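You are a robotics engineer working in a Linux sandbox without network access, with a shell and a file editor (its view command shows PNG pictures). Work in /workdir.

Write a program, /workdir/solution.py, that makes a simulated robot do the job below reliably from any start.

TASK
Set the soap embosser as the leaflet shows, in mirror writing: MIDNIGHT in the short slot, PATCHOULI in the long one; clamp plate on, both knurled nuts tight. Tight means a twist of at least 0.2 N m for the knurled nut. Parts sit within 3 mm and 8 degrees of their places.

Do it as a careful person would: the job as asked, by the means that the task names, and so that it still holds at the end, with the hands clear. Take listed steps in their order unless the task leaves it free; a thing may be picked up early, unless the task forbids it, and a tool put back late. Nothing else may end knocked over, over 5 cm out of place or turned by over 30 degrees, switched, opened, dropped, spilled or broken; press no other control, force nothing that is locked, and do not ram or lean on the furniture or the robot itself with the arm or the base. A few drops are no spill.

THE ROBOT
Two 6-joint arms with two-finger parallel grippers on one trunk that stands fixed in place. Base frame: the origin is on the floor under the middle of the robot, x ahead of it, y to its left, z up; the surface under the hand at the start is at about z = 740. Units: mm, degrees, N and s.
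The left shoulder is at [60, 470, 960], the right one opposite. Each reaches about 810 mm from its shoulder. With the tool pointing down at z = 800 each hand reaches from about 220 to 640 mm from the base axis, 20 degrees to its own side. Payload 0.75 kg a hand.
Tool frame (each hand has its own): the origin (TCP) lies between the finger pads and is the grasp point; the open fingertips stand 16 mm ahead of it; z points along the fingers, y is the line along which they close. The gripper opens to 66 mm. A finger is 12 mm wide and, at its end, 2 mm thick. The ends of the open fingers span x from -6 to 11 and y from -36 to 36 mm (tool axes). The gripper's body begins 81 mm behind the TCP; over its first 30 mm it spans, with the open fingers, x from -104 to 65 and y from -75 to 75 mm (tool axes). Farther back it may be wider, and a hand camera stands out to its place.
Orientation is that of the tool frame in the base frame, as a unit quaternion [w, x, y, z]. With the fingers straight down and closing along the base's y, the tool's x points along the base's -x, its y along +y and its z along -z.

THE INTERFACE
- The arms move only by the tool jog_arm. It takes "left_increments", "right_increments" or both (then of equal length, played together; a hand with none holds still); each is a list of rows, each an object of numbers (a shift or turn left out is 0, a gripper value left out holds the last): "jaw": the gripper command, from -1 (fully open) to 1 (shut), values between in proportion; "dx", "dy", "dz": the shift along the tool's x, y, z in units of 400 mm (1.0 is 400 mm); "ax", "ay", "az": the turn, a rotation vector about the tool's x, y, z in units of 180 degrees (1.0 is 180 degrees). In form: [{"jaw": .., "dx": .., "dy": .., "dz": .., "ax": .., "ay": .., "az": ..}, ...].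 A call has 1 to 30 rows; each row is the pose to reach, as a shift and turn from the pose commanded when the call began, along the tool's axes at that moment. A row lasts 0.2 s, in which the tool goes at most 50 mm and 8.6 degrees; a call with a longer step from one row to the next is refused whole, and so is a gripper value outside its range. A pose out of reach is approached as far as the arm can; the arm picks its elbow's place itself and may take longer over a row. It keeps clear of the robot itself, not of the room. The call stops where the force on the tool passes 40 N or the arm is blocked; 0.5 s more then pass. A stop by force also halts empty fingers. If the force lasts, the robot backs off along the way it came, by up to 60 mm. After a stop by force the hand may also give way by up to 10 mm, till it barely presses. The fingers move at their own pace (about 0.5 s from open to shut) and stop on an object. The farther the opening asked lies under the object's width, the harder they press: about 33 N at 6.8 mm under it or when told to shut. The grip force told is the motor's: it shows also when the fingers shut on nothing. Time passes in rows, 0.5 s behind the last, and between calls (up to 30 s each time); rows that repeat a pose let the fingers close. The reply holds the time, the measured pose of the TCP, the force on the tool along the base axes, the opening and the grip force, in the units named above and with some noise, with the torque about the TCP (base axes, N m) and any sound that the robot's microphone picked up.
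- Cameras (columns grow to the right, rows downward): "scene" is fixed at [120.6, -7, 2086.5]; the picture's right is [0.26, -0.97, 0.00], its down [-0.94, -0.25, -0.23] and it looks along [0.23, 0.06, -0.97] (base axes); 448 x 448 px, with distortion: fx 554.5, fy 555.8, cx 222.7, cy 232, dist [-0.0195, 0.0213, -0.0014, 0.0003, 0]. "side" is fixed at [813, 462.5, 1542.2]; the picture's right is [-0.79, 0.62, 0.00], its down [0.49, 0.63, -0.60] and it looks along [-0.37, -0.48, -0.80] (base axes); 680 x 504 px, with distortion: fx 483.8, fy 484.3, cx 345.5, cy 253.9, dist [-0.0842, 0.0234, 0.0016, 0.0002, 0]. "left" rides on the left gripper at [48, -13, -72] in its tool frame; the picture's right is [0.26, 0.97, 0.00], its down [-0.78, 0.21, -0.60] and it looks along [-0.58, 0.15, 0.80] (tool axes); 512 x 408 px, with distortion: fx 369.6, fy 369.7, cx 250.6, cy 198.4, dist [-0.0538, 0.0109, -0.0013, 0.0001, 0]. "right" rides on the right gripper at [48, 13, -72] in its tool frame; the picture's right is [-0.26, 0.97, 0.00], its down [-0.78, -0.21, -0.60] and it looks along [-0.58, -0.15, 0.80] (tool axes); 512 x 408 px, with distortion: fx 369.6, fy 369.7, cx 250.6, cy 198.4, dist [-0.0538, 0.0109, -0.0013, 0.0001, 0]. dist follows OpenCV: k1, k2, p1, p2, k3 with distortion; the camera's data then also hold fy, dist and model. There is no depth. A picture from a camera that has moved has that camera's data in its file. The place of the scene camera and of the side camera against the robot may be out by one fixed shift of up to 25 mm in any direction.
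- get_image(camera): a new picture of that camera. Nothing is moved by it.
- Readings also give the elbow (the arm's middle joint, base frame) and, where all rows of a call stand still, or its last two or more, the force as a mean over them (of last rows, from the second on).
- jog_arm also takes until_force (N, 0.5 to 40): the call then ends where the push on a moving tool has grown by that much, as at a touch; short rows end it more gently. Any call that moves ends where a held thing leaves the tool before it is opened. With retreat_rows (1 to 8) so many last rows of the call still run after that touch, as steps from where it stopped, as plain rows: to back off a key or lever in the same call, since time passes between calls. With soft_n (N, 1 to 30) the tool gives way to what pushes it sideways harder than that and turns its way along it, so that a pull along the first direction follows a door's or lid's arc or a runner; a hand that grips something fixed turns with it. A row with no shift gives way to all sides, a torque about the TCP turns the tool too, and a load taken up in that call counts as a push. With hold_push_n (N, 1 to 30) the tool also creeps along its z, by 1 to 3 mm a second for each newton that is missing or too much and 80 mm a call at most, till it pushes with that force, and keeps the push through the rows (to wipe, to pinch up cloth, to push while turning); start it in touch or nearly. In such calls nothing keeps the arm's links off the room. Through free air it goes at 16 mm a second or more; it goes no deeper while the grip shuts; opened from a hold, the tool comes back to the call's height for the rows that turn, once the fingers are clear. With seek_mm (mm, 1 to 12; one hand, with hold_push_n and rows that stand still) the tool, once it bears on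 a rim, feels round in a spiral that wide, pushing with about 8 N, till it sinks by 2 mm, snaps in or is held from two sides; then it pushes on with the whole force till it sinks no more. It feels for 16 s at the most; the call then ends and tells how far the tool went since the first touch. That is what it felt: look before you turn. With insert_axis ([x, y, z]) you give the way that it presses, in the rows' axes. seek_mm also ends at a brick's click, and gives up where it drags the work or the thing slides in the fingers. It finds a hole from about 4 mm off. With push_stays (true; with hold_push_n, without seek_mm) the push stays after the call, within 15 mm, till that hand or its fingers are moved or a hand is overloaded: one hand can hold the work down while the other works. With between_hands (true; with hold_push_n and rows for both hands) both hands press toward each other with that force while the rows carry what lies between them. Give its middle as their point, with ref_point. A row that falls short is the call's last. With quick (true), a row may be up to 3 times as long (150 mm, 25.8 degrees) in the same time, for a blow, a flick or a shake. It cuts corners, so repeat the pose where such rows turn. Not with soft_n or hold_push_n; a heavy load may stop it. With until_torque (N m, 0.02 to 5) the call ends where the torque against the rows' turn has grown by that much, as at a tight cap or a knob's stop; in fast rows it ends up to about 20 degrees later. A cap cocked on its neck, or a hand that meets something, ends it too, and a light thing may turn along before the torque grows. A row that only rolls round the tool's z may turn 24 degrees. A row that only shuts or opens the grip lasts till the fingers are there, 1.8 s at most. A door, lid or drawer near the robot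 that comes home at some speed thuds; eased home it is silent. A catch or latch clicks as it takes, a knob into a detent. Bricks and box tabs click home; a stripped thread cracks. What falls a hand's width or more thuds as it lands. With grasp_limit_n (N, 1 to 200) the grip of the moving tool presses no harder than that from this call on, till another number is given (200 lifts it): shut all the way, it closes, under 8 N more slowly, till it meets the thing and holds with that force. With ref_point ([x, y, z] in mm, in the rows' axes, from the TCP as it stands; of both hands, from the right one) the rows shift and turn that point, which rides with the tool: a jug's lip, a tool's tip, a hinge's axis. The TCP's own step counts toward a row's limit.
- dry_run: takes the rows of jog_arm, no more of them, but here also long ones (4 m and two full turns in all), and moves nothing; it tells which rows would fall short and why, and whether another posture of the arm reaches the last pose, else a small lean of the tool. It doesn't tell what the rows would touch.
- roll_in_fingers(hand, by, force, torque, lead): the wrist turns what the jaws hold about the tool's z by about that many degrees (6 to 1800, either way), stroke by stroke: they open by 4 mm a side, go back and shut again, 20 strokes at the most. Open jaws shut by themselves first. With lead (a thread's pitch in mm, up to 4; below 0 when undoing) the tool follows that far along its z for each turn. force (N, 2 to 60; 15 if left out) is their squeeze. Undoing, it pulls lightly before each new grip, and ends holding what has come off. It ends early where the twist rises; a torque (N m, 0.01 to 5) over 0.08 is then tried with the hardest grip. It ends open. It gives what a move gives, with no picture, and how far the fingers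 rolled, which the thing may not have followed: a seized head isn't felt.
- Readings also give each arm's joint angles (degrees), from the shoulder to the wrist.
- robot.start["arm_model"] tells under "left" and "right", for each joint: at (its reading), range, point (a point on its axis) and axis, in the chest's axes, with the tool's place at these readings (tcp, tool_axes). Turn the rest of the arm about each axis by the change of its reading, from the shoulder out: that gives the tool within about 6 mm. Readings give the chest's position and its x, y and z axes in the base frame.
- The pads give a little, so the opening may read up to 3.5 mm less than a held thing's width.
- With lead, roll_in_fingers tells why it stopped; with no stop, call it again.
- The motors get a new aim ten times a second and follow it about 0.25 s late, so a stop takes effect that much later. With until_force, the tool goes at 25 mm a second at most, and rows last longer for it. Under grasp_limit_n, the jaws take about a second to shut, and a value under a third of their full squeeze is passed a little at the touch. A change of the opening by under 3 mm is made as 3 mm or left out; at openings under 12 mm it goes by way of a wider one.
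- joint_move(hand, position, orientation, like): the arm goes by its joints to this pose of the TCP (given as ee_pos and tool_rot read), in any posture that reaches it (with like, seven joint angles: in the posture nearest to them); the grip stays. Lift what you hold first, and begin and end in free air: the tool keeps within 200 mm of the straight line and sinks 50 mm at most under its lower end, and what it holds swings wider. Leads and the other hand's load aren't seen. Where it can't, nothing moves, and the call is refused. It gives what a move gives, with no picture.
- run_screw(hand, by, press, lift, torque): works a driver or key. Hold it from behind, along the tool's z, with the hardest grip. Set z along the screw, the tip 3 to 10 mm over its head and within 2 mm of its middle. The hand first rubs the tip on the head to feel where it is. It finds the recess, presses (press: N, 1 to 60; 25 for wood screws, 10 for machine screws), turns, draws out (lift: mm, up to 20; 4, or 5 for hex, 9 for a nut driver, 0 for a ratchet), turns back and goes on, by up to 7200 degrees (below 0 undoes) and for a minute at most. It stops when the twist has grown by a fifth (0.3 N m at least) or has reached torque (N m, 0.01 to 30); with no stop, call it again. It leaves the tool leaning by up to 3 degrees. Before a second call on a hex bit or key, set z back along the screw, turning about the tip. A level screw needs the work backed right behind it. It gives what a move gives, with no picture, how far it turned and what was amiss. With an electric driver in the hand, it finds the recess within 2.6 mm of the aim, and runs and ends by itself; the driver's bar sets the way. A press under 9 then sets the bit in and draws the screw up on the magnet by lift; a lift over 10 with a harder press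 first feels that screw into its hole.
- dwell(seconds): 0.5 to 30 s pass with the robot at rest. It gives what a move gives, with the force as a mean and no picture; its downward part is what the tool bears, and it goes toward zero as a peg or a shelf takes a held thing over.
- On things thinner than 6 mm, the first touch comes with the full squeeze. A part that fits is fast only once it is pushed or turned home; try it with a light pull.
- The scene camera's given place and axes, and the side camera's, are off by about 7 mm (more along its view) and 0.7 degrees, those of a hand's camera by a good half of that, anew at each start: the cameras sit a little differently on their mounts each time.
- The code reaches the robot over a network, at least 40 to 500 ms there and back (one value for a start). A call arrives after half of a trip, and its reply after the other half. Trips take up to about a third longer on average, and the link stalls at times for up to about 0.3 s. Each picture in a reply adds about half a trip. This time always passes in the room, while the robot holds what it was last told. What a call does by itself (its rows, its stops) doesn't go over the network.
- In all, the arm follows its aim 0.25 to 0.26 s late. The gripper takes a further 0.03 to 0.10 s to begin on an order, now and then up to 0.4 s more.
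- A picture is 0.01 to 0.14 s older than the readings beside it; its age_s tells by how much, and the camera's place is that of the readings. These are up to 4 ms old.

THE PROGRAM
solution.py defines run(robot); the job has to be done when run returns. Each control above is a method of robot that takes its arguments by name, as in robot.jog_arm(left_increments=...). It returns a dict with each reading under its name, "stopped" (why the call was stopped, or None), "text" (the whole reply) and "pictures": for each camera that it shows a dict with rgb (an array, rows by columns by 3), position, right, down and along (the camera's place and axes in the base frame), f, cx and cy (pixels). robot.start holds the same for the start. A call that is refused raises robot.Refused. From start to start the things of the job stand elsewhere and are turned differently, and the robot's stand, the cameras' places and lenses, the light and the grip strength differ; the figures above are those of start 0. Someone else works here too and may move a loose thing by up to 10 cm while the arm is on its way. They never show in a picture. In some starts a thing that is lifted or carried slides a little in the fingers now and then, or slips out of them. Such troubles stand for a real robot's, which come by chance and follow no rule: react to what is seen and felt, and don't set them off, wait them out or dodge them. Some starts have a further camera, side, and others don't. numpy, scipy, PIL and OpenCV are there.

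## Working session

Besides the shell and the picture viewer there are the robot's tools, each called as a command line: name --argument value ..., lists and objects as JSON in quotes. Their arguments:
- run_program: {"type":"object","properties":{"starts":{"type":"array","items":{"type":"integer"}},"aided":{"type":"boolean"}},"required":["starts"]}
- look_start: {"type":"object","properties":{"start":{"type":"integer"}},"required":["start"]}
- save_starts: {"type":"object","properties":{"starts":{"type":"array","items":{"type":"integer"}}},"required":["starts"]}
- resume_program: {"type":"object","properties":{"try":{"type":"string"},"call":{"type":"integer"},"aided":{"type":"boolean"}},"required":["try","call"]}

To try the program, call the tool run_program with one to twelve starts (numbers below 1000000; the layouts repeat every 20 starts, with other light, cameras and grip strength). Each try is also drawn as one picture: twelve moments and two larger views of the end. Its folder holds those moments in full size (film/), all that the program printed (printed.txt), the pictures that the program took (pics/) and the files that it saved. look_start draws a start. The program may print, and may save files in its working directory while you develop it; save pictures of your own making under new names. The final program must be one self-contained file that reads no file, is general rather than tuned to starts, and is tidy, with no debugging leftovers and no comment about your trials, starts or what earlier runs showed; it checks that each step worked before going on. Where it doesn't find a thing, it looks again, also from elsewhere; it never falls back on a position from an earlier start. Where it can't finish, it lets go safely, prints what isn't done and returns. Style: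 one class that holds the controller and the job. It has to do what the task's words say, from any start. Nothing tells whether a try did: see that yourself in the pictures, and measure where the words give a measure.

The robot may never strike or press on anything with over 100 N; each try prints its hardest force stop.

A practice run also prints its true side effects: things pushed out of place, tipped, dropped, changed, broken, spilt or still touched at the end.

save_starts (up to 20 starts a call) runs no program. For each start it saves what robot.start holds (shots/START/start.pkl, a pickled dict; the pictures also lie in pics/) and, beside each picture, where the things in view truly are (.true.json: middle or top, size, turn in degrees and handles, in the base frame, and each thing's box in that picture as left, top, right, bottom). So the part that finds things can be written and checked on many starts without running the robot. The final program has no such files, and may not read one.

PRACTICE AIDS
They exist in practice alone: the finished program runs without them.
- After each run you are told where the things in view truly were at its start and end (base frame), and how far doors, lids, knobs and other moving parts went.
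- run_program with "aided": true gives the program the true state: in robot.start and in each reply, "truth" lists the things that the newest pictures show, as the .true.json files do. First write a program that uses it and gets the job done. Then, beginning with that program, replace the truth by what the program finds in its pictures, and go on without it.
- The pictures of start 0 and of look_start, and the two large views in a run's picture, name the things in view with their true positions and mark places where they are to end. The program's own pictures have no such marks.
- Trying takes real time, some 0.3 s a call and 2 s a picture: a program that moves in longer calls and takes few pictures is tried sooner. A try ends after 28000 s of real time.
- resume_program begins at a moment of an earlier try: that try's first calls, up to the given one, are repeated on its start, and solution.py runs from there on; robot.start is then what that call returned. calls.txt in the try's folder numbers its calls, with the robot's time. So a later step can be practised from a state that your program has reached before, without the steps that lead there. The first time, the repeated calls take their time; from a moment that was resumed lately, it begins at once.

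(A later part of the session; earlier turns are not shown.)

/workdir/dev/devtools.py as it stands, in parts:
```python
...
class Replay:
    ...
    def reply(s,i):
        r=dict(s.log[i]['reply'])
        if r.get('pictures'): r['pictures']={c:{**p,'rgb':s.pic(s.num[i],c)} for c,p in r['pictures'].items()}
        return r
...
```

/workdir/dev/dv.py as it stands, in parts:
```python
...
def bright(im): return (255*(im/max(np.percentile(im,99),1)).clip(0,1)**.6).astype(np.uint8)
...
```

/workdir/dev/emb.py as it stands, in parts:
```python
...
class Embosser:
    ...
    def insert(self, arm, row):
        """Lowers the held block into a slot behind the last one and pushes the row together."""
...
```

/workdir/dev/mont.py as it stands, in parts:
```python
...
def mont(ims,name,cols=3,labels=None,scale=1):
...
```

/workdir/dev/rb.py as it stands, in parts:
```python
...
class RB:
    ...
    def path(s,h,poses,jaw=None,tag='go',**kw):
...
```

```bash
cd /workdir; sed -n 860,1340p dev/emb.py
```

```text
                view.matches = [(thing, match_edges(view, thing.shape, thing.pose, radius, seen))
                                for thing, seen in zip(things, masks) if seen.any()]
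            self.adjust(views)
        self.battens = Record(shape=BATTENS, pose=self.plate.pose)
        return views

    def scan(self, arm, earlier):
        """Takes views of the hand's half of the work until every place has been seen a few times."""
        cells = place(self.board.pose, grid(range(-170, 171, 34), arm.side * np.arange(-20, 301, 32), [10]))
        sample_view = self.look(arm)

        def sees(view):
            return visible(view, cells, []) & (np.linalg.norm(cells - view.camera[:3, 3], axis=1) < 350)

        options = []
        for i, (x, y, _) in enumerate(grid((-130, -45, 45, 130), (30, 110, 190, 260))):
            for swing in (-60 + i % 3 * 20, 40 + i % 4 * 20):
                pose = self.high_viewpoint(arm, place(self.board.pose, [x, y * arm.side, 0]), swing, -25)
                if pose is not None:
                    sample_view.camera = pose @ self.mount(arm)
                    options.append((pose, sees(sample_view)))
        counts, poses = np.sum([np.zeros(len(cells))] + [sees(view) for view in earlier], 0), []
        while options and len(poses) < 12 and (counts < 3).mean() > 0.02:
            options.sort(key=lambda option: (option[1] * 0.3 ** counts).sum())
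            pose, seen = options.pop()
            poses.append(pose)
            counts += seen
        views = []
        while poses:
            here = self.joints(arm)
            poses.sort(key=lambda pose: -abs(self.solve(arm, pose) - here).max())
            self.travel(arm, poses.pop())
            views.append(self.look(arm))
        return views

    def map_clutter(self, views):
        """Heights to keep above: a bank around the work, and coloured things as far as the views allow them."""
        steps = np.arange(300) * self.MAP_CELL - self.MAP_MARGIN
        cells = grid(steps, steps, [TABLE_Z])
        local = place(invert(self.board.pose), cells)
        outside = (abs(local[:, :2]) - BOARD.face[2, :2]).max(1)
        heights = (np.clip(2 * (outside - 55), 0, 80) + np.clip(3 * (outside - 140), 0, 150)) * (local[:, 0] > -150)
        around, levels = (outside > 10) & (outside < 170) & (local[:, 0] > -150), np.arange(6, 160, 8)
        voxels = cells[around, None] + grid([0], [0], levels)
        coloured, clear = np.zeros(voxels.shape[:2]), np.zeros(voxels.shape[:2])
        for view in views:
            mask = cv2.morphologyEx(np.uint8((view.red < -0.1) | (view.red > 0.35)), cv2.MORPH_CLOSE, np.ones((25, 25)))
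            pixels = project(view, voxels)
            coloured += sample(view.free * mask, pixels) > 0.5
            clear += sample(view.free * (1 - mask), pixels) > 0.5
        solid = np.cumprod((coloured > 0) & (clear < 0.15 * coloured + 0.5) | (coloured + clear == 0), axis=1)
        heights[around] = np.maximum(heights[around], (solid * levels).max(1) * (coloured[:, 0] > 0))
        self.clutter = heights.reshape(len(steps), -1).astype(np.float32)

    def floor(self, points):
        """The height of the table, board, frame or plate at these points."""
        heights = np.full(np.shape(points)[:-1], TABLE_Z)
        for thing in (self.board, self.frame, self.plate):
            over = (abs(place(invert(thing.pose), points)[..., :2]) < thing.shape.face[2, :2]).all(-1)
            heights = np.where(over, np.maximum(heights, thing.pose[2, 3]), heights)
        return heights

    def views_of(self, point, views, most=5):
        """The views that show most around a point, from directions as different as can be."""
        around = point + grid((-9, 9), (-9, 9), (-6, 12))
        rated = []
        for view in views:
            ray = view.camera[:3, 3] - point
            share = visible(view, around, [self.frame, self.plate]).mean()
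            if share > 0.55 and np.linalg.norm(ray) < 450:
                rated.append([share ** 2 / np.linalg.norm(ray) ** 2, ray / np.linalg.norm(ray), view])
        chosen = []
        while rated and len(chosen) < most:
            rated.sort(key=lambda entry: entry[0])
            _, ray, view = rated.pop()
            chosen.append(view)
            for entry in rated:
                entry[0] *= min(1, 0.2 + 2 * np.linalg.norm(entry[1] - ray))
        return chosen

    def find_at(self, shape, point, views, others, reach=12):
        """The best pose of a block or nut that rests somewhere near a point."""
        views = self.views_of(point, views)
        others = [thing for thing in without(others, self.board, self.battens) if distance(point, thing) < 40]
        poses = [resting(shape, attitude, *point[:2], floor) for attitude in shape.attitudes
                 for floor in np.unique(self.floor(point + grid((-7, 7), (-7, 7))))]
        steps = np.arange(-reach, reach + 0.1, 1.5)
        guesses = search_edges(shape, poses, grid(steps, steps), views[:4], others, 4)
        fits = [judge(fit(shape, guess, views, [2, 2, 1, 3, 3, 6], (3, 2, 2), others), views) for guess in guesses]
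        return max(fits, key=lambda found: found.merit)

    def spots(self, views):
        """Places where something stands out from the board or the table."""
        points = place(self.board.pose, grid(np.arange(-180, 201, 2), np.arange(-330, 311, 2))).reshape(191, -1, 3)
        points[..., 2] = self.floor(points) + 8
        total, count = np.zeros(points.shape[:2] + (2,)), np.full(points.shape[:2], 0.5)
        for view in views:
            light = np.log(cv2.GaussianBlur(view.image[..., 2], (0, 0), 1.5) + 8)
            bright = cv2.morphologyEx(light, cv2.MORPH_TOPHAT, np.ones((41, 41), np.uint8))
            beige = (view.yellow - 0.85 * view.red).clip(0, 0.15) + 0.3 * bright.clip(0, 0.4)
            cues = np.dstack([beige * (view.red > -0.06), view.yellow > 0.5]).astype(np.float32)
            pixels = project(view, points)
            seen = sample(view.free, pixels) * (np.linalg.norm(points - view.camera[:3, 3], axis=-1) < 420)
            total += sample(cues, pixels) * seen[..., None]
            count += seen
        beige, brass = np.moveaxis(total / count[..., None], -1, 0)
        found = []
        for shape, cue, size, least in ((NUT, brass, 4, 0.1), (BLOCK, beige, 2.2, 0.01)):
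            peaks = cv2.GaussianBlur(cue, (0, 0), size) - cv2.GaussianBlur(cue, (0, 0), 3 * size)
            where = (peaks == ndimage.maximum_filter(peaks, 7)) & (peaks > least)
            found += [(shape, point) for point in points[where]]
        return found

    def viewpoint(self, target, wish, arms, span=165):
        """An arm and a clear pose from which its camera sees a target, as nearly from a wished side as can be."""
        options = []
        for arm in arms:
            here = self.joints(arm)
            for yaw, tilt, _ in grid(range(0, 360, 15), range(-40, 31, 10)):
                pose = pointing(yaw, tilt)
                camera = pose @ self.mount(arm)
                pose[:3, 3] = target - camera[:3, 3] - span * camera[:3, 2]
                q = self.solve(arm, pose)
                if leeway(q) > 3:
                    effort = abs(q - here).max() / 15 if arm is self.busy else 15
                    options.append([angle(-camera[:3, 2], wish) + effort, arm, pose])
        for _, arm, pose in sorted(options, key=lambda option: option[0]):
            if self.crowding(place(pose, hand_points(FULL_OPENING)), self.obstacles(), 12) < 2:
                return arm, pose
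        return None, None

    def use(self, arm):
        """Makes room for an arm by parking the other."""
        if self.busy and self.busy is not arm:
            self.park(self.busy)
        self.busy = arm

    def close_views(self, target, wishes):
        views = []
        for wish in wishes:
            arm, pose = self.viewpoint(target, wish, self.arms.values())
            if arm:
                self.use(arm)
                self.travel(arm, pose, opening=FULL_OPENING)
                views.append(self.look(arm))
        return views

    def inspect(self, thing, views):
        """Finds a doubtful thing anew with the help of closer views."""
        point = thing.pose[:3, 3]
        wishes = [(0.3, 0.3, 1), (-0.3, -0.3, 1)]
        if thing.shape is BLOCK and not upright(thing):
            wishes[0] = thing.pose[:3, 2] + [0, 0, 0.8]
        return self.find_at(thing.shape, point, views + self.close_views(point, wishes), self.obstacles())

    def survey(self, views):
        """Finds all loose blocks and nuts; a second round looks for those that touch others."""
        self.loose = []
        for thing in self.rows[1] + self.rows[-1]:
            self.explain(thing, views)
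        for second_round in (False, True):
            finds = []
            for shape, point in self.spots(views):
                seeing = self.views_of(point, views)
                near = any(distance(point, thing) < 25 for thing in self.loose)
                probes = [Record(shape=shape, pose=shift(*point + offset)) for offset in grid((-6, 0, 6), (-6, 0, 6))]
                if near == second_round and seeing and max(tint(probe, seeing) for probe in probes) > 0.3:
                    finds.append(self.find_at(shape, point, views, self.obstacles()))
            for found in sorted(finds, key=lambda found: -found.merit):
                if found.merit < 0.27 or not self.has_room(found):
                    continue
                if any(apart(found.pose, thing.pose) < 45 for thing in self.loose):
                    found = self.find_at(found.shape, found.pose[:3, 3], views, self.obstacles(), 6)
                if 0.27 < found.merit < 0.5 or len(self.views_of(found.pose[:3, 3], views)) < 2:
                    found = self.inspect(found, views)
                if found.merit > 0.42 and self.has_room(found):
                    self.loose.append(found)
                    self.explain(found, views)

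    @staticmethod
    def explain(thing, views):
        for view in views:
            blank_out(view, [place(thing.pose, body) for body in thing.shape.bodies], 0)

    def has_room(self, thing):
        core = place(thing.pose, thing.shape.core)
        return all(distance(core, other).min() > 2 for other in without(self.obstacles(), self.board, thing))

    def refind(self, thing, view, reach=6):
        """A thing as one near view shows it, about where it is believed to be."""
        others = [other for other in without(self.obstacles(), thing, self.board) if apart(other.pose, thing.pose) < 170]
        middle, steps = shift(*thing.pose[:3, 3]), np.arange(-reach, reach + 0.1, 0.5)
        poses = [middle @ turn_z(yaw) @ invert(middle) @ thing.pose for yaw in (-20, -10, 0, 10, 20)]
        guesses = search_edges(thing.shape, poses, grid(steps, steps), [view], others, 2)
        return max((judge(fit(thing.shape, guess, [view], [1.5, 1.5, 0.6, 1, 1, 5], (4, 3, 2), others), [view])
                    for guess in guesses), key=lambda found: found.score)

    # Planning how to take a thing.

    def effort(self, arm, tool, thing):
        """How awkward it is to take or to leave a thing with the tool at this pose."""
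        q = self.solve(arm, tool)
        if leeway(q) < 4 or tool[2, 2] > -0.6:
            return np.inf
        if min(leeway(self.solve(arm, pose)) for pose in (backed_off(tool, 38), shift(z=45) @ tool)) < 0:
            return np.inf
        others = without(self.obstacles(), thing)
        narrow, wide = hand_points(min(thing.shape.width + 8, FULL_OPENING)), hand_points(FULL_OPENING)
        points = [place(backed_off(tool, way), hand) for way, hand in ((0, narrow), (14, narrow), (38, wide))]
        return self.crowding(np.vstack(points), others) + max(0, 12 - leeway(q)) / 4 + 4 * (1 + tool[2, 2])

    def grasps(self, thing, pose, wanted=lambda arm, grip: 0):
        """The ways to take a thing that lies at a pose, the easiest first."""
        found = []
        for yaw in range(0, 360, 90 if thing.shape is BLOCK else 15 if thing.shape is NUT else 180):
            closing = turn_z(yaw)[:3, 1]
            for tilt in self.TILTS if abs(pose[2, :3] @ closing) < 0.3 else ():
                grip = grip_on(thing.shape, pose, closing, tilt)
                for arm in self.arms.values():
                    cost = wanted(arm, grip)
                    if cost < self.patience:
                        cost += self.effort(arm, pose @ invert(grip), thing)
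                    if cost < self.patience:
                        found.append(Record(cost=cost, arm=arm, grip=grip, closing=closing, tilt=tilt, stop=None))
        return sorted(found, key=lambda grasp: grasp.cost)

    def free_spots(self, thing):
        """Places on the board to set something down for a new grip, with their costs, the best first."""
        local = grid(range(-96, 97, 8), range(-248, 249, 8), [8])
        points = place(self.board.pose, local)
        room = np.min([distance(points, other) for other in without(self.obstacles(), thing, self.board)], 0)
        costs = (45 - room.clip(0, 45)) / 12 + np.hypot(points[:, 0] - 340, points[:, 1] - 40) / 70
        spots = []
        for i in np.argsort(costs):
            if room[i] > 21 and all(np.linalg.norm(points[i] - point) > 36 for _, point in spots):
                spots.append((costs[i], points[i]))
        return spots[:14]

    def plan(self, thing, wanted):
        """The first move of the shortest way that ends with a wanted grip on a thing."""
        spots, known = self.free_spots(thing), {}

        def search(pose, stops):
            key = (pose.round(2).tobytes(), stops)
            if key not in known:
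                known[key] = with_stop(pose, stops) if stops else next(iter(self.grasps(thing, pose, wanted)), None)
            return known[key]

        def with_stop(pose, stops):
            attitude = np.eye(4)
            if stops > 1 and pose[2, 2] < 0.7:
                attitude[:3, :3] = (turn_z(-heading(pose[:3, 2])) @ pose)[:3, :3]
            grasps = [grasp for grasp in self.grasps(thing, pose) if (attitude @ invert(grasp.grip))[2, 2] < -0.6]
            best = None
            for penalty, (x, y, _) in spots if grasps else ():
                if best and best.cost < penalty + grasps[0].cost + 5:
                    break
                for yaw in range(0, 360, 20):
                    stop = resting(thing.shape, turn_z(yaw) @ attitude, x, y, BOARD_Z)
                    able = [grasp for grasp in grasps if leeway(self.solve(grasp.arm, stop @ invert(grasp.grip))) > 4]
                    rest = able and search(stop, stops - 1)
                    for grasp in able[:4] if rest else ():
                        cost = penalty + rest.cost + grasp.cost
                        if best is None or cost < best.cost:
                            effort = self.effort(grasp.arm, stop @ invert(grasp.grip), thing)
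                            if effort < self.patience and (best is None or cost + effort < best.cost):
                                best = Record(**{**vars(grasp), "cost": cost + effort, "stop": stop})
            return best

        for self.patience in (8, 20, 60):
            known.clear()
            for stops in range(3):
                if search(thing.pose, stops):
                    return search(thing.pose, stops)
        raise Trouble("no way to take it was found")

    # Taking and leaving things.

    def set_jaws(self, arm, opening, **options):
        self.play(arm, [arm.command] * 2, opening, **options)

    def pick(self, thing, grasp):
        arm = grasp.arm
        self.use(arm)
        self.travel(arm, backed_off(thing.pose @ invert(grasp.grip), 38), opening=FULL_OPENING)
        found = self.refind(thing, self.look(arm))
        self.note("look", found.score, found.merit, untwist(invert(thing.pose) @ found.pose))
        if found.score < 0.4:
            raise Trouble("it is not where it was seen")
        thing.pose = found.pose
        grip = grip_on(thing.shape, thing.pose, grasp.closing, grasp.tilt)
        tool, tip = thing.pose @ invert(grip), shift(*TIP)
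        self.slide(arm, backed_off(tool, 20), opening=thing.shape.width + 8)
        self.settle(arm, backed_off(tool, 20), [1.5, 1, 2, 2, 2, 2], tip, 2)
        self.slide(arm, tool)
        self.settle(arm, tool, [1.2, 1, 1.2, 2, 2, 2], tip, 2)
        self.note("at", untwist(invert(tool) @ self.tool(arm)))
        self.set_jaws(arm, 0)
        arm.held, arm.grip = thing, invert(self.tool(arm)) @ thing.pose
        arm.grip = shift(arm.grip[0, 3] - grip[0, 3], 0, arm.grip[2, 3] - grip[2, 3]) @ grip
        self.slide(arm, shift(z=45) @ tool, pace=15)
        self.check_grip(arm)

    def check_grip(self, arm):
        """Looks how the held thing lies in the fingers; gives the view."""
        thing, view = arm.held, self.look(arm)
        if abs(self.opening(arm) - thing.shape.width + 1.5) > 3.5:
            raise Trouble("it is not in the fingers as it should be")
        tool, steps = self.tool(arm, view.joints), np.arange(-7, 7.1, 0.4)
        found = fit(thing.shape, tool @ arm.grip, [view], [1, 0.4, 1, 0.5, 2, 0.5], (7, 5, 3, 2), axes=tool)
        self.note("grip", self.opening(arm), found.score, found.count, untwist(invert(tool) @ found.pose @ invert(arm.grip) @ shift(*TIP)) - [*TIP, 0, 0, 0])
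        if found.score < 0.6:
            poses = [tool @ shift(*TIP) @ turn_y(tilt) @ shift(*-TIP) @ arm.grip for tilt in range(-32, 33, 4)]
            guesses = search_edges(thing.shape, poses, grid(steps, [0], steps) @ tool[:3, :3].T, [view], [], 4)
            slid = max((fit(thing.shape, guess, [view], [1.5, 0.4, 1.5, 0.5, 4, 0.5], (5, 3, 2, 2), axes=tool)
                        for guess in guesses), key=lambda found: found.score)
            self.note("slid", slid.score, untwist(invert(tool) @ slid.pose @ invert(arm.grip) @ shift(*TIP)) - [*TIP, 0, 0, 0])
            if slid.score > found.score + 0.15:
                found = slid
        if found.score > 0.3:
            arm.grip = invert(tool) @ found.pose
        thing.pose = tool @ arm.grip
        return view

    def release(self, arm):
        """Lets go where the hand is, draws back and looks."""
        thing, tool = arm.held, self.tool(arm)
        thing.pose, arm.held = tool @ arm.grip, None
        self.set_jaws(arm, thing.shape.width + 7)
        self.slide(arm, backed_off(tool, 38))
        self.set_jaws(arm, FULL_OPENING)
        return self.look(arm)

    def put_down(self, arm, pose):
        thing = arm.held
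        self.travel(arm, shift(z=35) @ pose @ invert(arm.grip))
        self.check_grip(arm)
        tool = pose @ invert(arm.grip)
        self.slide(arm, shift(z=4) @ tool)
        self.settle(arm, shift(z=4) @ tool, [2, 2, 1, 2, 2, 4], arm.grip, 2)
        self.slide(arm, shift(z=-0.5) @ tool, pace=4, free=False)
        view = self.release(arm)
        thing.pose = shift(*thing.pose[:2, 3] - pose[:2, 3]) @ pose
        found = self.refind(thing, view)
        self.note("left", found.score, found.merit, untwist(invert(thing.pose) @ found.pose))
        if found.score < 0.4:
            raise Trouble("it did not stay where it was put")
        thing.pose = found.pose
        thing.letters = found.letters

    # Setting the letters.

    def in_slot(self, row, y, height=0.0):
        """The pose of a block in a slot, or so far above its floor."""
        return self.frame.pose @ shift(row * SLOT_X, y, BLOCK_HEIGHT / 2 - SLOT_DEPTH + height) @ turn_z(-90)

    def along_slot(self, thing):
        return place(invert(self.frame.pose), thing.pose[:3, 3])[1]

    def slot_places(self, arm, row, grip):
        """Where along its slot the next block comes down and where it ends, as far in as the arm reaches."""
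        end, count = SLOT_HALF[row] - 1, len(self.rows[row])
        last = self.along_slot(self.rows[row][-1]) if count else -end - BLOCK_WIDTH / 2
        final = BLOCK_WIDTH * (count + 0.5) - end
        while final < end and leeway(self.solve(arm, self.in_slot(row, final, 30) @ invert(grip))) < 5:
            final += 1
        return max(final, last + BLOCK_WIDTH + 3.5), final

    def setting_cost(self, row, thing, flips):
        """What it costs to set a block from a grip: by the left hand, which leans over the slot's free end."""
        known = {}

        def wanted(arm, grip):
            costs = [np.inf]
            for flip in flips if arm.side > 0 else ():
                turned = grip @ turn_z(flip)
                lean = np.degrees(np.arcsin(np.clip(turned[2, 0], -1, 1)))
                if turned[1, 1] > 0.9 and turned[2, 2] < 0 and 8 < lean < 36:
                    key = turned.round(1).tobytes()
                    if key not in known:
                        start, final = self.slot_places(arm, row, turned)
                        behind = final - BLOCK_WIDTH * (len(self.rows[row]) + 0.5) + SLOT_HALF[row] - 1
                        effort = self.effort(arm, self.in_slot(row, start, 3) @ invert(turned), thing)
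                        known[key] = min(effort, 4) + abs(lean - 25) / 10 + behind / 5
                    costs.append(known[key])
            return min(costs)

        return wanted

    def sight_frame(self, views, doubt=(2, 1.5, 0.8, 0.2, 0.3, 1)):
        """Follows the frame, which may slide, in near views; that also makes up for the arm's own errors."""
        others = [other for other in without(self.obstacles(), self.frame, self.board)
                  if apart(other.pose, self.frame.pose) < 170]
        flat = shift(*self.frame.pose[:2, 3], BOARD_Z + FRAME_HEIGHT) @ turn_z(heading(self.frame.pose[:, 0]))
        found = fit(FRAME, flat, views, doubt, (8, 5, 3, 2), others)
        self.note("frame", found.score, found.count, untwist(invert(self.frame.pose) @ found.pose), found.spread)
        if found.score < 0.5:
            raise Trouble("the frame is not where it was")
        for block in self.rows[1] + self.rows[-1]:
            block.pose = found.pose @ invert(self.frame.pose) @ block.pose
        self.frame.pose = found.pose

    def insert(self, arm, row):
        """Lowers the held block into a slot behind the last one and pushes the row together."""
        thing = arm.held
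        if arm.grip[1, 1] < 0:
            arm.grip = arm.grip @ turn_z(180)
        start, final = self.slot_places(arm, row, arm.grip)
        self.travel(arm, self.in_slot(row, start, 34) @ invert(arm.grip))
        self.sight_frame([self.check_grip(arm)])
        down = min(start, SLOT_HALF[row] - 1.6 - BLOCK_WIDTH / 2)
        sole = arm.grip @ shift(z=-BLOCK_HEIGHT / 2)

        def tool(y, height, aside=0.0):
            return self.in_slot(row, y, height) @ shift(y=aside) @ invert(arm.grip)

        def where():
            return untwist(invert(self.in_slot(row, 0, -BLOCK_HEIGHT / 2)) @ self.tool(arm) @ sole)

        def move(y, height, aside, **options):
            x, v, z = where()[:3]
            way = self.in_slot(row, 0)[:3, :3] @ [-y - x, 0 if aside is None else aside - v, height - z]
            self.slide(arm, shift(*way) @ self.tool(arm), pace=3, **options)

        self.slide(arm, tool(start, 30))
        self.settle(arm, tool(start, 30), [1.2, 1.2, 4, 2, 2, 1.5], sole, 2)
        for aside in (0, 0, 1, -1, 2, -2):
            self.slide(arm, tool(start, 9.5, aside))
            self.note("near", where())
            self.settle(arm, tool(start, 9.5, aside), [1, 0.45, 1.2, 1.5, 1.5, 1.2], sole)
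            self.note("over", start, final, where())
            if down < start - 1:
                move(down, 9, aside, free=False)
                self.note("beside", where())
            move(down, 0.5, None, free=False)
            self.note("down", where())
            if where()[2] < 3.5:
                break
            self.slide(arm, tool(start, 16))
        else:
            raise Trouble("it did not go into its slot")
        if -where()[0] > final - 0.3:
            move(final - 1, 0.5, 0, free=False)
        self.note("pushed", where())
        self.loose = without(self.loose, thing)
        self.rows[row].append(thing)
        view = self.release(arm)
        for behind, block in enumerate(self.rows[row][::-1]):
            block.pose = self.in_slot(row, final - behind * BLOCK_WIDTH)
        self.sight_frame([view])
        found = self.refind(thing, view)
        self.note("set", found.score, untwist(invert(thing.pose) @ found.pose))

    def set_letter(self, row, letter):
        """Brings a block with this letter into its slot, standing it up or turning it on the way if need be."""
        for _ in range(12):
            blocks = [thing for thing in self.loose if thing.shape is BLOCK]
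            read = [thing for thing in blocks if thing.letters is not None and thing.letters.max() > 0.75]
            right = [thing for thing in read if LETTERS[thing.letters.max(1).argmax()] == letter]
            thing = max(right, key=upright) if right else without(blocks, *read)[0]
            flips = (0, 180) if letter in "HINO" or not right else (180 * thing.letters[LETTERS.index(letter)].argmax(),)
            grasp = self.plan(thing, self.setting_cost(row, thing, flips))
            self.note("plan", letter, bool(right), upright(thing), grasp.arm.name, grasp.tilt, grasp.cost, grasp.stop is not None)
            self.pick(thing, grasp)
            if grasp.stop is None:
                return self.insert(grasp.arm, row)
            self.put_down(grasp.arm, grasp.stop)
        raise Trouble("it took too many moves")

    def note(self, *words):
        pass

    def start(self):
        for arm in self.arms.values():
            self.park(arm)
        self.find_layout()
        views = self.calibrate()
        self.map_clutter(views)
        self.survey(views)
```

```bash
cd /workdir; cat dev/devtools.py dev/dv.py dev/ed.py
```

```text
import pickle, time, traceback, json, glob, os, sys
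import numpy as np, cv2
np.set_printoptions(precision=2,suppress=True,linewidth=200)
def strip(r):
    r=dict(r)
    if 'pictures' in r: r['pictures']={c:{k:v for k,v in p.items() if k!='rgb'} for c,p in r['pictures'].items()}
    return r
class Recorder:
    def __init__(s,robot):
        s.robot=robot; s.start=robot.start; s.Refused=robot.Refused; s.log=[]; s.job=None
    def __getattr__(s,name):
        if name.startswith('__'): raise AttributeError(name)
        def f(**kw):
            t=time.time(); r=getattr(s.robot,name)(**kw)
            why=[fr.name for fr in traceback.extract_stack()[-8:-2]]
            s.log.append(dict(name=name,kw=kw,reply=strip(r),real=time.time()-t,why=why)); return r
        return f
    def save(s,**more): pickle.dump(dict(start=strip(s.start),log=s.log,base=s.__dict__.get('base',0),**more),open('log.pkl','wb'))
def rundir(run):
    return sorted(glob.glob(f'/workdir/runs/{run}'))[0]
class Replay:
    "gives back the recorded replies in order"
    class Refused(Exception): pass
    def __init__(s,run):
        s.dir=rundir(run); s.data=pickle.load(open(s.dir+'/log.pkl','rb')); s.log=s.data['log']; s.i=0
        s.start=s.data['start']
        nums=sorted(int(os.path.basename(f).split('_')[0]) for f in glob.glob(s.dir+'/pics/*.png')); nums=[n for n in nums if n>0]
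        s.num=dict(zip([i for i,l in enumerate(s.log) if l['name']=='get_image'],nums))
        for c,p in s.start['pictures'].items(): p['rgb']=s.pic(0,c)
    def pic(s,n,c): return np.ascontiguousarray(cv2.imread(f'{s.dir}/pics/{n:03d}_{c}.png')[...,::-1])
    def reply(s,i):
        r=dict(s.log[i]['reply'])
        if r.get('pictures'): r['pictures']={c:{**p,'rgb':s.pic(s.num[i],c)} for c,p in r['pictures'].items()}
        return r
    def __getattr__(s,name):
        if name.startswith('__'): raise AttributeError(name)
        def f(**kw):
            if s.i>=len(s.log): raise EOFError
            if s.strict:
                assert s.log[s.i]['name']==name,(s.i,s.log[s.i]['name'],name)
                s.i+=1; return s.reply(s.i-1)
            k=s.i
            while k<len(s.log) and s.log[k]['name']!='get_image': k+=1
            if name=='get_image':
                if k>=len(s.log): raise EOFError
                s.i=k+1; return s.reply(k)
            k-=1
            while s.log[k]['name']=='get_image': k-=1
            return s.reply(k)
        return f
    strict=False

import io
def _shapes():
    import emb
    return {n:getattr(emb,n) for n in ('BOARD','FRAME','PLATE','BLOCK','NUT','BATTENS')}
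def dump(job,path,**more):
    S={id(v):k for k,v in _shapes().items()}
    class P(pickle.Pickler):
        def persistent_id(s,o): return S.get(id(o))
    P(open(path,'wb')).dump({**{k:v for k,v in job.__dict__.items() if k!='robot' and not callable(v)},'readings':strip(job.readings),**more})
def undump(path,robot=None):
    import emb
    S=_shapes()
    class U(pickle.Unpickler):
        def persistent_load(s,k): return S[k]
    j=emb.Embosser.__new__(emb.Embosser); j.__dict__.update(U(open(path,'rb')).load()); j.robot=robot
    if robot is not None: j.readings.update(robot.start)
    return j

def attach(j,r,base=0):
    "notes to a file, numbered by call"
    f=open('notes.txt','w')
    def fmt(w):
        if isinstance(w,(float,np.floating)): return '%.2f'%w
        if isinstance(w,np.ndarray): return '['+' '.join('%.1f'%a for a in w.ravel())+']'
        return str(w)
    r.base=base
    def note(*w): print(base+len(r.log),*map(fmt,w),file=f,flush=True)
    def check(name=''):
        note('CHECK',name); dump(j,f'ck_{base+len(r.log)}.pkl',views=None); r.save()
    j.note=note; j.check=check
import sys; sys.path.insert(0,'/workdir/dev')
import emb,time,pickle; from emb import *; from devtools import *; from common import truth; from mont import mont
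def job(run,n=28):
    "the job after its calibration, rebuilt from a recorded try"
    r=Replay(run); j=Embosser(r); c=pickle.load(open(r.dir+'/cal.pkl','rb'))
    for k,a in j.arms.items(): a.calibration=c['cal'][k]
    j.board,j.frame,j.plate=[Record(shape=s,pose=p) for s,p in zip((BOARD,FRAME,PLATE),c['poses'])]
    r.get_image(camera='scene'); j.views=[]
    for i in [i for i,l in enumerate(r.log) if l['name']=='get_image'][1:n+1]:
        j.call('jog_arm'); j.views.append(j.look(j.arms[r.log[i]['kw']['camera']]))
    j.s=int(r.dir.split('start')[1].split('_')[0])%20
    return j
def true_things(j):
    T=truth(j.s); pl=[t for t in T if 'plate' in t['name']][0]
    F=j.plate.pose@invert(shift(pl['centre'][0],pl['centre'][1],764))
    return [Record(name=t['name'].split()[1].upper(),p=place(F,t['centre']),yaw=t['yaw']+heading(F[:,0]),tilt=t['tilt']) for t in T if t is not pl]
def draw(v,things=(),z=1,box=None,mask=True,hide=True):
    im=v.image[...,::-1].copy()
    if mask: im[v.free<.5]=im[v.free<.5]*.8+[50,0,0]
    x0,y0,x1,y1=box or (0,0,im.shape[1],im.shape[0])
    im=cv2.warpAffine(im,np.array([[z,0,(-x0+.5)*z-.5],[0,z,(-y0+.5)*z-.5]],float),(int((x1-x0)*z),int((y1-y0)*z)),flags=cv2.INTER_CUBIC).clip(0,255).astype(np.uint8)
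    for t in things:
        P=place(t.pose,t.shape.points); P=P[visible(v,P,[t] if hide else [])]
        if len(P):
            for p in (project(v,P)-[x0,y0]+.5)*z-.5: cv2.circle(im,tuple(int(round(a*8)) for a in p),6 if z<3 else 10,(0,0,255),-1,cv2.LINE_AA,3)
    return im
def crop(v,X,things=(),r=22,size=220,**kw):
    c=project(v,np.array(X,float)); h=r*370/np.linalg.norm(v.camera[:3,3]-X)
    return draw(v,things,size/2/h,(c[0]-h,c[1]-h,c[0]+h,c[1]+h),**kw)[:size-1,:size-1]
def scat(x,y,c=None,title='',size=(210,260),yl=None):
    x=np.asarray(x,float); y=np.asarray(y,float); W,H=size; im=np.full((H,W,3),255,np.uint8)
    x0,x1=x.min()-1e-6,x.max()+1e-6; y0,y1=yl or (y.min()-1e-6,y.max()+1e-6)
    c=np.zeros(len(x)) if c is None else np.asarray(c,float); col=cv2.applyColorMap(np.uint8(255*(c-c.min())/(np.ptp(c)+1e-9))[:,None],cv2.COLORMAP_JET)[:,0]
    Y=lambda b:int(H-16-(b-y0)/(y1-y0)*(H-34))
    cv2.line(im,(0,Y(0)),(W,Y(0)),(200,200,200))
    for a,b,k in zip(x,y,col): cv2.circle(im,(int(6+(a-x0)/(x1-x0)*(W-12)),Y(b)),1,k.tolist(),-1)
    cv2.putText(im,'%s y %.1f..%.1f'%(title,y0,y1),(3,12),0,.4,(0,0,0)); cv2.putText(im,'x %.1f..%.1f'%(x0,x1),(3,H-3),0,.4,(0,0,0)); im[:,-1]=0; im[-1]=0
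    return im
def viewat(run,call,ck=None):
    "the view that a recorded try took at a call"
    r=Replay(run); base=r.data.get('base',0); cks=sorted(int(f.split('_')[-1][:-4]) for f in glob.glob(r.dir+'/ck_*.pkl'))
    j=undump(r.dir+'/ck_%d.pkl'%(ck or max([c for c in cks if c<call] or cks[:1])))
    for l in r.log[:call-base]: j.readings.update(l['reply'])
    j.robot=Record(get_image=lambda camera:r.reply(call-base-1))
    return j,j.look(j.arms[r.log[call-base-1]['kw']['camera']])
def bright(im): return (255*(im/max(np.percentile(im,99),1)).clip(0,1)**.6).astype(np.uint8)
def pics(run,calls,cols=3,scale=.8,box=None):
    r=Replay(run); b=r.data.get('base',0); idx=[i for i in r.num if i+1+b in calls] if not isinstance(calls,int) else list(r.num)[calls:]
    ims=[bright(np.ascontiguousarray(list(r.reply(i)['pictures'].values())[0]['rgb'][::-1,::-1,::-1])) for i in idx]
    if box: ims=[im[box[1]:box[3],box[0]:box[2]] for im in ims]
    mont(ims,'/workdir/v/a.png',cols,[i+1+b for i in idx],scale)
def calls(run,lo,hi):
    d=pickle.load(open(rundir(run)+'/log.pkl','rb')); b=d.get('base',0)
    for i,l in enumerate(d['log']):
        if lo<=i+1+b<=hi and l['name']!='get_image':
            r=l['reply']; n='left' if 'left_increments' in l['kw'] or l['kw'].get('hand')=='left' else 'right'
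            print(i+1+b,'/'.join(l['why'][-3:]),r['t'],n[0],r[n+'_ee_pos'],r[n+'_opening'],r[n+'_grasp_force'],r[n+'_contact_force'],r['stopped'] or '',*[x for x in r['text'].split('\n') if not x.startswith(('left','right','chest','t:'))])
P='/workdir/dev/emb.py'
s=open(P).read()
def sub(a,b,new):
    global s
    assert s.count(a)==1,(a,s.count(a))
    i=s.index(a); k=s.index(b,i) if b else len(s)
    s=s[:i]+new+s[k:]
def rep(a,b):
    global s
    assert s.count(a)==1,(a,s.count(a)); s=s.replace(a,b)
def save(): compile(s,P,'exec'); open(P,'w').write(s)
```

```bash
cd /workdir; grep -E "plan|CHECK|left \[|left 0|set|pushed|slid" runs/010_start1/notes.txt | cut -c1-130; echo; cat runs/010_start3/notes.txt | cut -c1-130
```

```text
81 CHECK M
81 plan M True True right 0 4.19 True
92 slid 0.58 [-1.7 0.3 5.1 -0.1 1.2 0.0]
102 left 0.84 0.83 [-0.6 -0.4 -0.0 -0.0 -0.4 -0.1]
102 plan M True True left 28 1.59 False
120 pushed [49.8 1.3 -0.0 -0.1 0.2 0.5]
124 set 0.33 [6.0 -6.3 0.0 0.2 0.0 -21.0]
124 CHECK I
124 plan I True True left 12 2.55 False
134 slid 0.69 [-0.2 0.1 -2.0 -0.1 -7.9 0.0]
146 pushed [33.1 0.8 -0.0 -1.2 0.8 -0.2]
150 set 0.29 [5.6 -6.3 -0.0 -0.1 -0.0 -17.9]
150 CHECK D
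150 plan D True True left 20 1.03 False
172 pushed [21.4 0.9 0.6 -0.4 0.6 -0.2]
176 set 0.29 [6.0 -6.2 0.0 0.2 -0.1 -21.3]
176 CHECK N
176 plan N True True right -28 4.64 True
185 slid 0.69 [-0.7 0.1 5.5 -0.1 3.4 0.1]
195 left 0.72 0.69 [-1.1 0.8 -0.1 0.0 0.1 0.1]
195 plan N True True left 28 1.82 False
213 pushed [6.9 0.3 1.0 0.3 0.0 -0.1]
217 set 0.31 [6.0 -5.9 0.1 -0.1 -0.0 -19.5]
217 CHECK I
217 plan I False False right 0 7.90 True
226 slid 0.64 [-1.6 0.0 -0.1 -0.0 29.4 0.0]
229 slid 0.58 [0.5 -0.0 2.4 -0.1 5.2 -0.0]
235 left 0.55 0.50 [0.1 -0.7 -2.2 0.5 -0.1 -0.2]
235 plan I False False right -45 5.92 True
254 left 0.69 0.06 [1.6 -0.9 0.2 -0.3 -0.3 -0.5]
254 plan I False True left 28 1.28 False
273 pushed [-6.8 0.1 0.6 -0.3 0.3 -0.0]
277 set 0.26 [6.0 -6.0 0.0 0.1 0.1 -19.9]
277 CHECK G
277 plan G True True left 20 1.02 False
286 slid 0.65 [0.9 0.1 -2.5 -0.1 -9.3 0.1]
296 pushed [-20.5 0.1 0.8 0.0 0.1 -0.3]
300 set 0.35 [5.6 -6.1 -0.0 0.2 0.1 -21.1]
300 CHECK H
300 plan H True True left 45 10.87 True
311 slid 0.58 [1.3 0.1 -2.2 0.0 -4.6 0.1]
313 slid 0.60 [1.5 -0.0 1.2 -0.0 28.5 0.1]
321 left 0.78 0.54 [-0.6 -1.4 -0.2 0.1 -0.1 -0.6]
321 plan H True True left 20 1.02 False
332 slid 0.77 [-0.1 0.0 -1.0 -0.0 -8.6 0.0]
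336 pushed [-37.8 0.8 1.3 0.0 0.0 0.1]
340 set 0.33 [6.2 -6.0 0.0 0.2 0.1 -19.9]
340 CHECK T
340 plan T True True right -12 3.87 True
356 left 0.71 0.71 [-1.1 0.2 0.0 0.1 -0.2 -0.7]
356 plan T True True left 28 1.64 False
365 slid 0.68 [-1.0 0.0 -1.5 0.0 16.4 0.0]
367 slid 0.74 [-0.3 0.0 1.2 0.0 -19.4 0.0]
378 pushed [-52.0 3.0 -1.0 2.1 1.3 -0.0]
382 set 0.37 [5.6 -5.9 0.0 0.2 -0.1 -0.6]
382 CHECK P
382 plan P True True left 20 5.88 False
392 slid 0.64 [0.7 0.1 -1.8 -0.0 30.7 0.0]
401 pushed [57.8 0.9 1.0 -0.0 0.2 0.0]
405 set 0.28 [5.9 -6.4 0.0 -0.2 0.1 -1.5]
405 CHECK A
405 plan A True True left -20 5.97 True
422 left 0.83 0.81 [-0.7 -0.4 -0.1 0.1 -0.0 0.2]
422 plan A True True left 28 1.91 False
433 slid 0.57 [1.3 0.1 -2.1 -0.0 -10.3 0.1]
435 slid 0.68 [-1.1 0.2 1.4 -0.0 8.0 -0.1]
444 pushed [42.8 0.9 2.0 0.2 -0.3 0.5]
448 set 0.33 [5.6 -5.5 -0.0 0.1 -0.0 -18.3]
448 CHECK T
448 plan T True True right 0 2.49 True
467 left 0.80 0.80 [-1.0 -0.5 -0.0 -0.1 -0.5 0.0]
467 plan T True True left 20 1.02 False
476 slid 0.53 [-0.0 0.1 -0.5 -0.0 13.0 -0.0]
478 slid 0.56 [-0.4 0.0 -2.1 -0.1 -15.8 0.0]
487 pushed [26.3 0.4 1.2 -0.5 0.6 0.1]
491 set 0.36 [5.8 -6.3 -0.0 0.1 -0.0 -23.0]
491 CHECK C
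491 plan C True True left 20 0.99 False
511 pushed [13.1 0.3 0.2 -0.0 0.2 -0.1]
515 set 0.32 [6.2 -5.9 0.0 0.3 0.0 -19.7]
515 CHECK H
515 plan H False True left 28 3.17 False
537 pushed [0.5 1.1 0.9 -0.1 0.4 0.4]
541 set 0.34 [5.6 -6.1 -0.0 0.2 -0.0 -21.5]
541 CHECK O
541 plan O True True left 20 1.00 False
554 slid 0.68 [0.6 0.0 -0.5 0.0 -3.1 0.0]
563 pushed [-13.5 0.5 1.1 -0.7 0.5 -0.1]
567 set 0.34 [6.2 -6.2 0.0 -0.1 -0.1 -21.9]
567 CHECK U
567 plan U True True right 0 2.34 True
583 left 0.73 0.73 [0.7 -0.3 0.1 0.0 -0.5 -0.4]
583 plan U True True left 20 0.95 False
592 slid 0.70 [0.6 0.1 -1.4 -0.0 -9.8 0.0]
601 pushed [-28.8 1.1 0.4 0.0 -0.2 -0.1]
605 set 0.33 [5.7 -6.4 0.0 -0.3 0.0 -19.3]
605 CHECK L
605 plan L False False left 45 5.66 True
612 slid 0.73 [-0.3 -0.0 -0.2 -0.0 1.8 -0.1]
620 left 0.79 0.79 [-0.1 -1.2 -0.1 0.1 -0.4 -0.4]
620 plan L False False right 0 7.26 True
629 slid 0.66 [-2.5 -0.0 -0.0 -0.0 30.6 0.1]
637 left 0.64 0.58 [0.0 -1.4 -0.6 -1.2 -0.1 -0.1]
637 plan L False False right 45 5.59 True
646 slid 0.70 [-1.0 -0.1 2.4 -0.0 -2.2 0.0]
656 left 0.79 0.79 [0.0 0.4 -0.0 0.0 -0.2 -0.3]

121 CHECK M
121 plan M False False left -20 7.97 True
123 look 0.63 0.60 [-0.1 -0.2 0.6 0.3 0.0 0.3]
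126 at [0.1 -0.4 0.0 -0.1 -0.0 0.1]
129 grip 13.00 0.28 32 [0.1 -0.1 0.2 0.0 -0.0 -0.0]
129 slid 0.46 [1.6 0.2 -6.5 -0.0 -22.2 0.1]
131 grip 13.00 0.58 51 [-0.0 0.3 0.1 -0.1 0.3 0.1]
131 slid 0.50 [2.9 0.2 2.7 0.1 18.0 -0.1]
139 left 0.22 0.14 [-0.0 -5.9 0.1 10.1 -0.1 -0.3]
```

```bash
cd /workdir; export OMP_NUM_THREADS=1; cat > t.py <<'E'
import sys; sys.path.insert(0,'/workdir/dev')
from dv import *
ims=[];lab=[]
for run,cs in (('010_start1',[226,235,254,256,277,382]),('010_start3',[123,129,131,139])):
    r=Replay(run)
    for i in r.num:
        if i+1 in cs:
            im=bright(np.ascontiguousarray(list(r.reply(i)['pictures'].values())[0]['rgb'][::-1,::-1,::-1]))
            ims.append(im[60:330,120:420]); lab.append(i+1)
mont(ims,'/workdir/v/a.png',5,lab,1)
E
python3 t.py; sed -n '/^217 CHECK/,/^277 CHECK/p;/^356 plan/,/^382 CHECK/p' runs/010_start1/notes.txt | cut -c1-110
```

```text
217 CHECK I
217 plan I False False right 0 7.90 True
220 look 0.67 0.60 [-0.0 0.2 0.3 0.5 -0.1 -0.0]
223 at [0.4 -0.2 -0.0 0.0 0.1 -0.1]
226 grip 12.80 0.60 30 [-0.8 0.4 -0.3 0.0 -0.0 0.1]
226 slid 0.64 [-1.6 0.0 -0.1 -0.0 29.4 0.0]
229 grip 12.80 0.47 30 [0.1 0.1 0.1 0.0 0.4 0.0]
229 slid 0.58 [0.5 -0.0 2.4 -0.1 5.2 -0.0]
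235 left 0.55 0.50 [0.1 -0.7 -2.2 0.5 -0.1 -0.2]
235 plan I False False right -45 5.92 True
237 look 0.68 0.68 [-0.1 0.0 0.3 -0.7 -0.1 -0.2]
241 at [1.6 2.0 -4.9 -0.1 -0.5 0.7]
244 grip 12.80 0.63 42 [-0.3 0.3 0.1 -0.0 0.1 0.1]
246 grip 12.80 0.68 42 [-0.1 0.2 -0.0 0.0 -0.3 0.1]
254 left 0.69 0.06 [1.6 -0.9 0.2 -0.3 -0.3 -0.5]
254 plan I False True left 28 1.28 False
257 look 0.81 0.81 [-1.4 -0.5 -0.1 0.1 -0.5 0.3]
261 at [-0.2 -0.4 -0.3 -0.3 0.1 -0.0]
264 grip 12.80 0.61 38 [0.3 0.1 0.4 0.0 0.4 -0.0]
266 grip 12.80 0.72 38 [0.1 -0.0 0.0 -0.0 0.0 -0.0]
266 frame 0.92 77 [-0.0 -0.0 0.1 -0.0 0.0 -0.0] [0.1 0.7 0.2 0.2 0.3 0.2]
270 near [-9.0 0.9 10.9 0.1 -0.2 -0.0]
271 over 10.20 6.70 [-10.9 -0.2 9.5 -0.1 -0.1 -0.0]
272 down [-11.3 -0.2 0.2 -0.1 0.1 -0.0]
273 pushed [-6.8 0.1 0.6 -0.3 0.3 -0.0]
277 frame 0.95 129 [-0.2 0.2 -0.1 0.0 -0.0 0.1] [0.1 0.5 0.2 0.1 0.2 0.1]
277 set 0.26 [6.0 -6.0 0.0 0.1 0.1 -19.9]
277 CHECK G
356 plan T True True left 28 1.64 False
359 look 0.79 0.79 [-0.8 1.1 -0.1 0.0 0.4 0.5]
362 at [-1.1 0.8 0.1 -0.2 0.2 0.1]
365 grip 12.80 0.49 38 [-0.2 0.1 0.1 0.1 0.5 0.0]
365 slid 0.68 [-1.0 0.0 -1.5 0.0 16.4 0.0]
367 grip 12.80 0.60 42 [0.1 -0.1 -0.0 0.0 0.2 -0.0]
367 slid 0.74 [-0.3 0.0 1.2 0.0 -19.4 0.0]
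367 frame 0.91 115 [0.3 0.0 -0.4 -0.0 -0.0 0.1] [0.1 0.9 0.2 0.2 0.3 0.1]
370 near [-49.4 7.0 27.6 0.9 -1.7 0.3]
375 over 52.20 48.70 [-52.6 0.3 7.0 0.8 -0.3 0.2]
376 beside [-51.9 2.9 7.9 1.4 0.2 0.3]
377 down [-51.8 4.6 -1.5 1.8 0.7 0.0]
378 pushed [-52.0 3.0 -1.0 2.1 1.3 -0.0]
382 frame 0.88 172 [2.1 -1.0 0.2 -0.1 0.0 -0.2] [0.1 0.4 0.1 0.1 0.2 0.1]
382 set 0.37 [5.6 -5.9 0.0 0.2 -0.1 -0.6]
382 CHECK P
```

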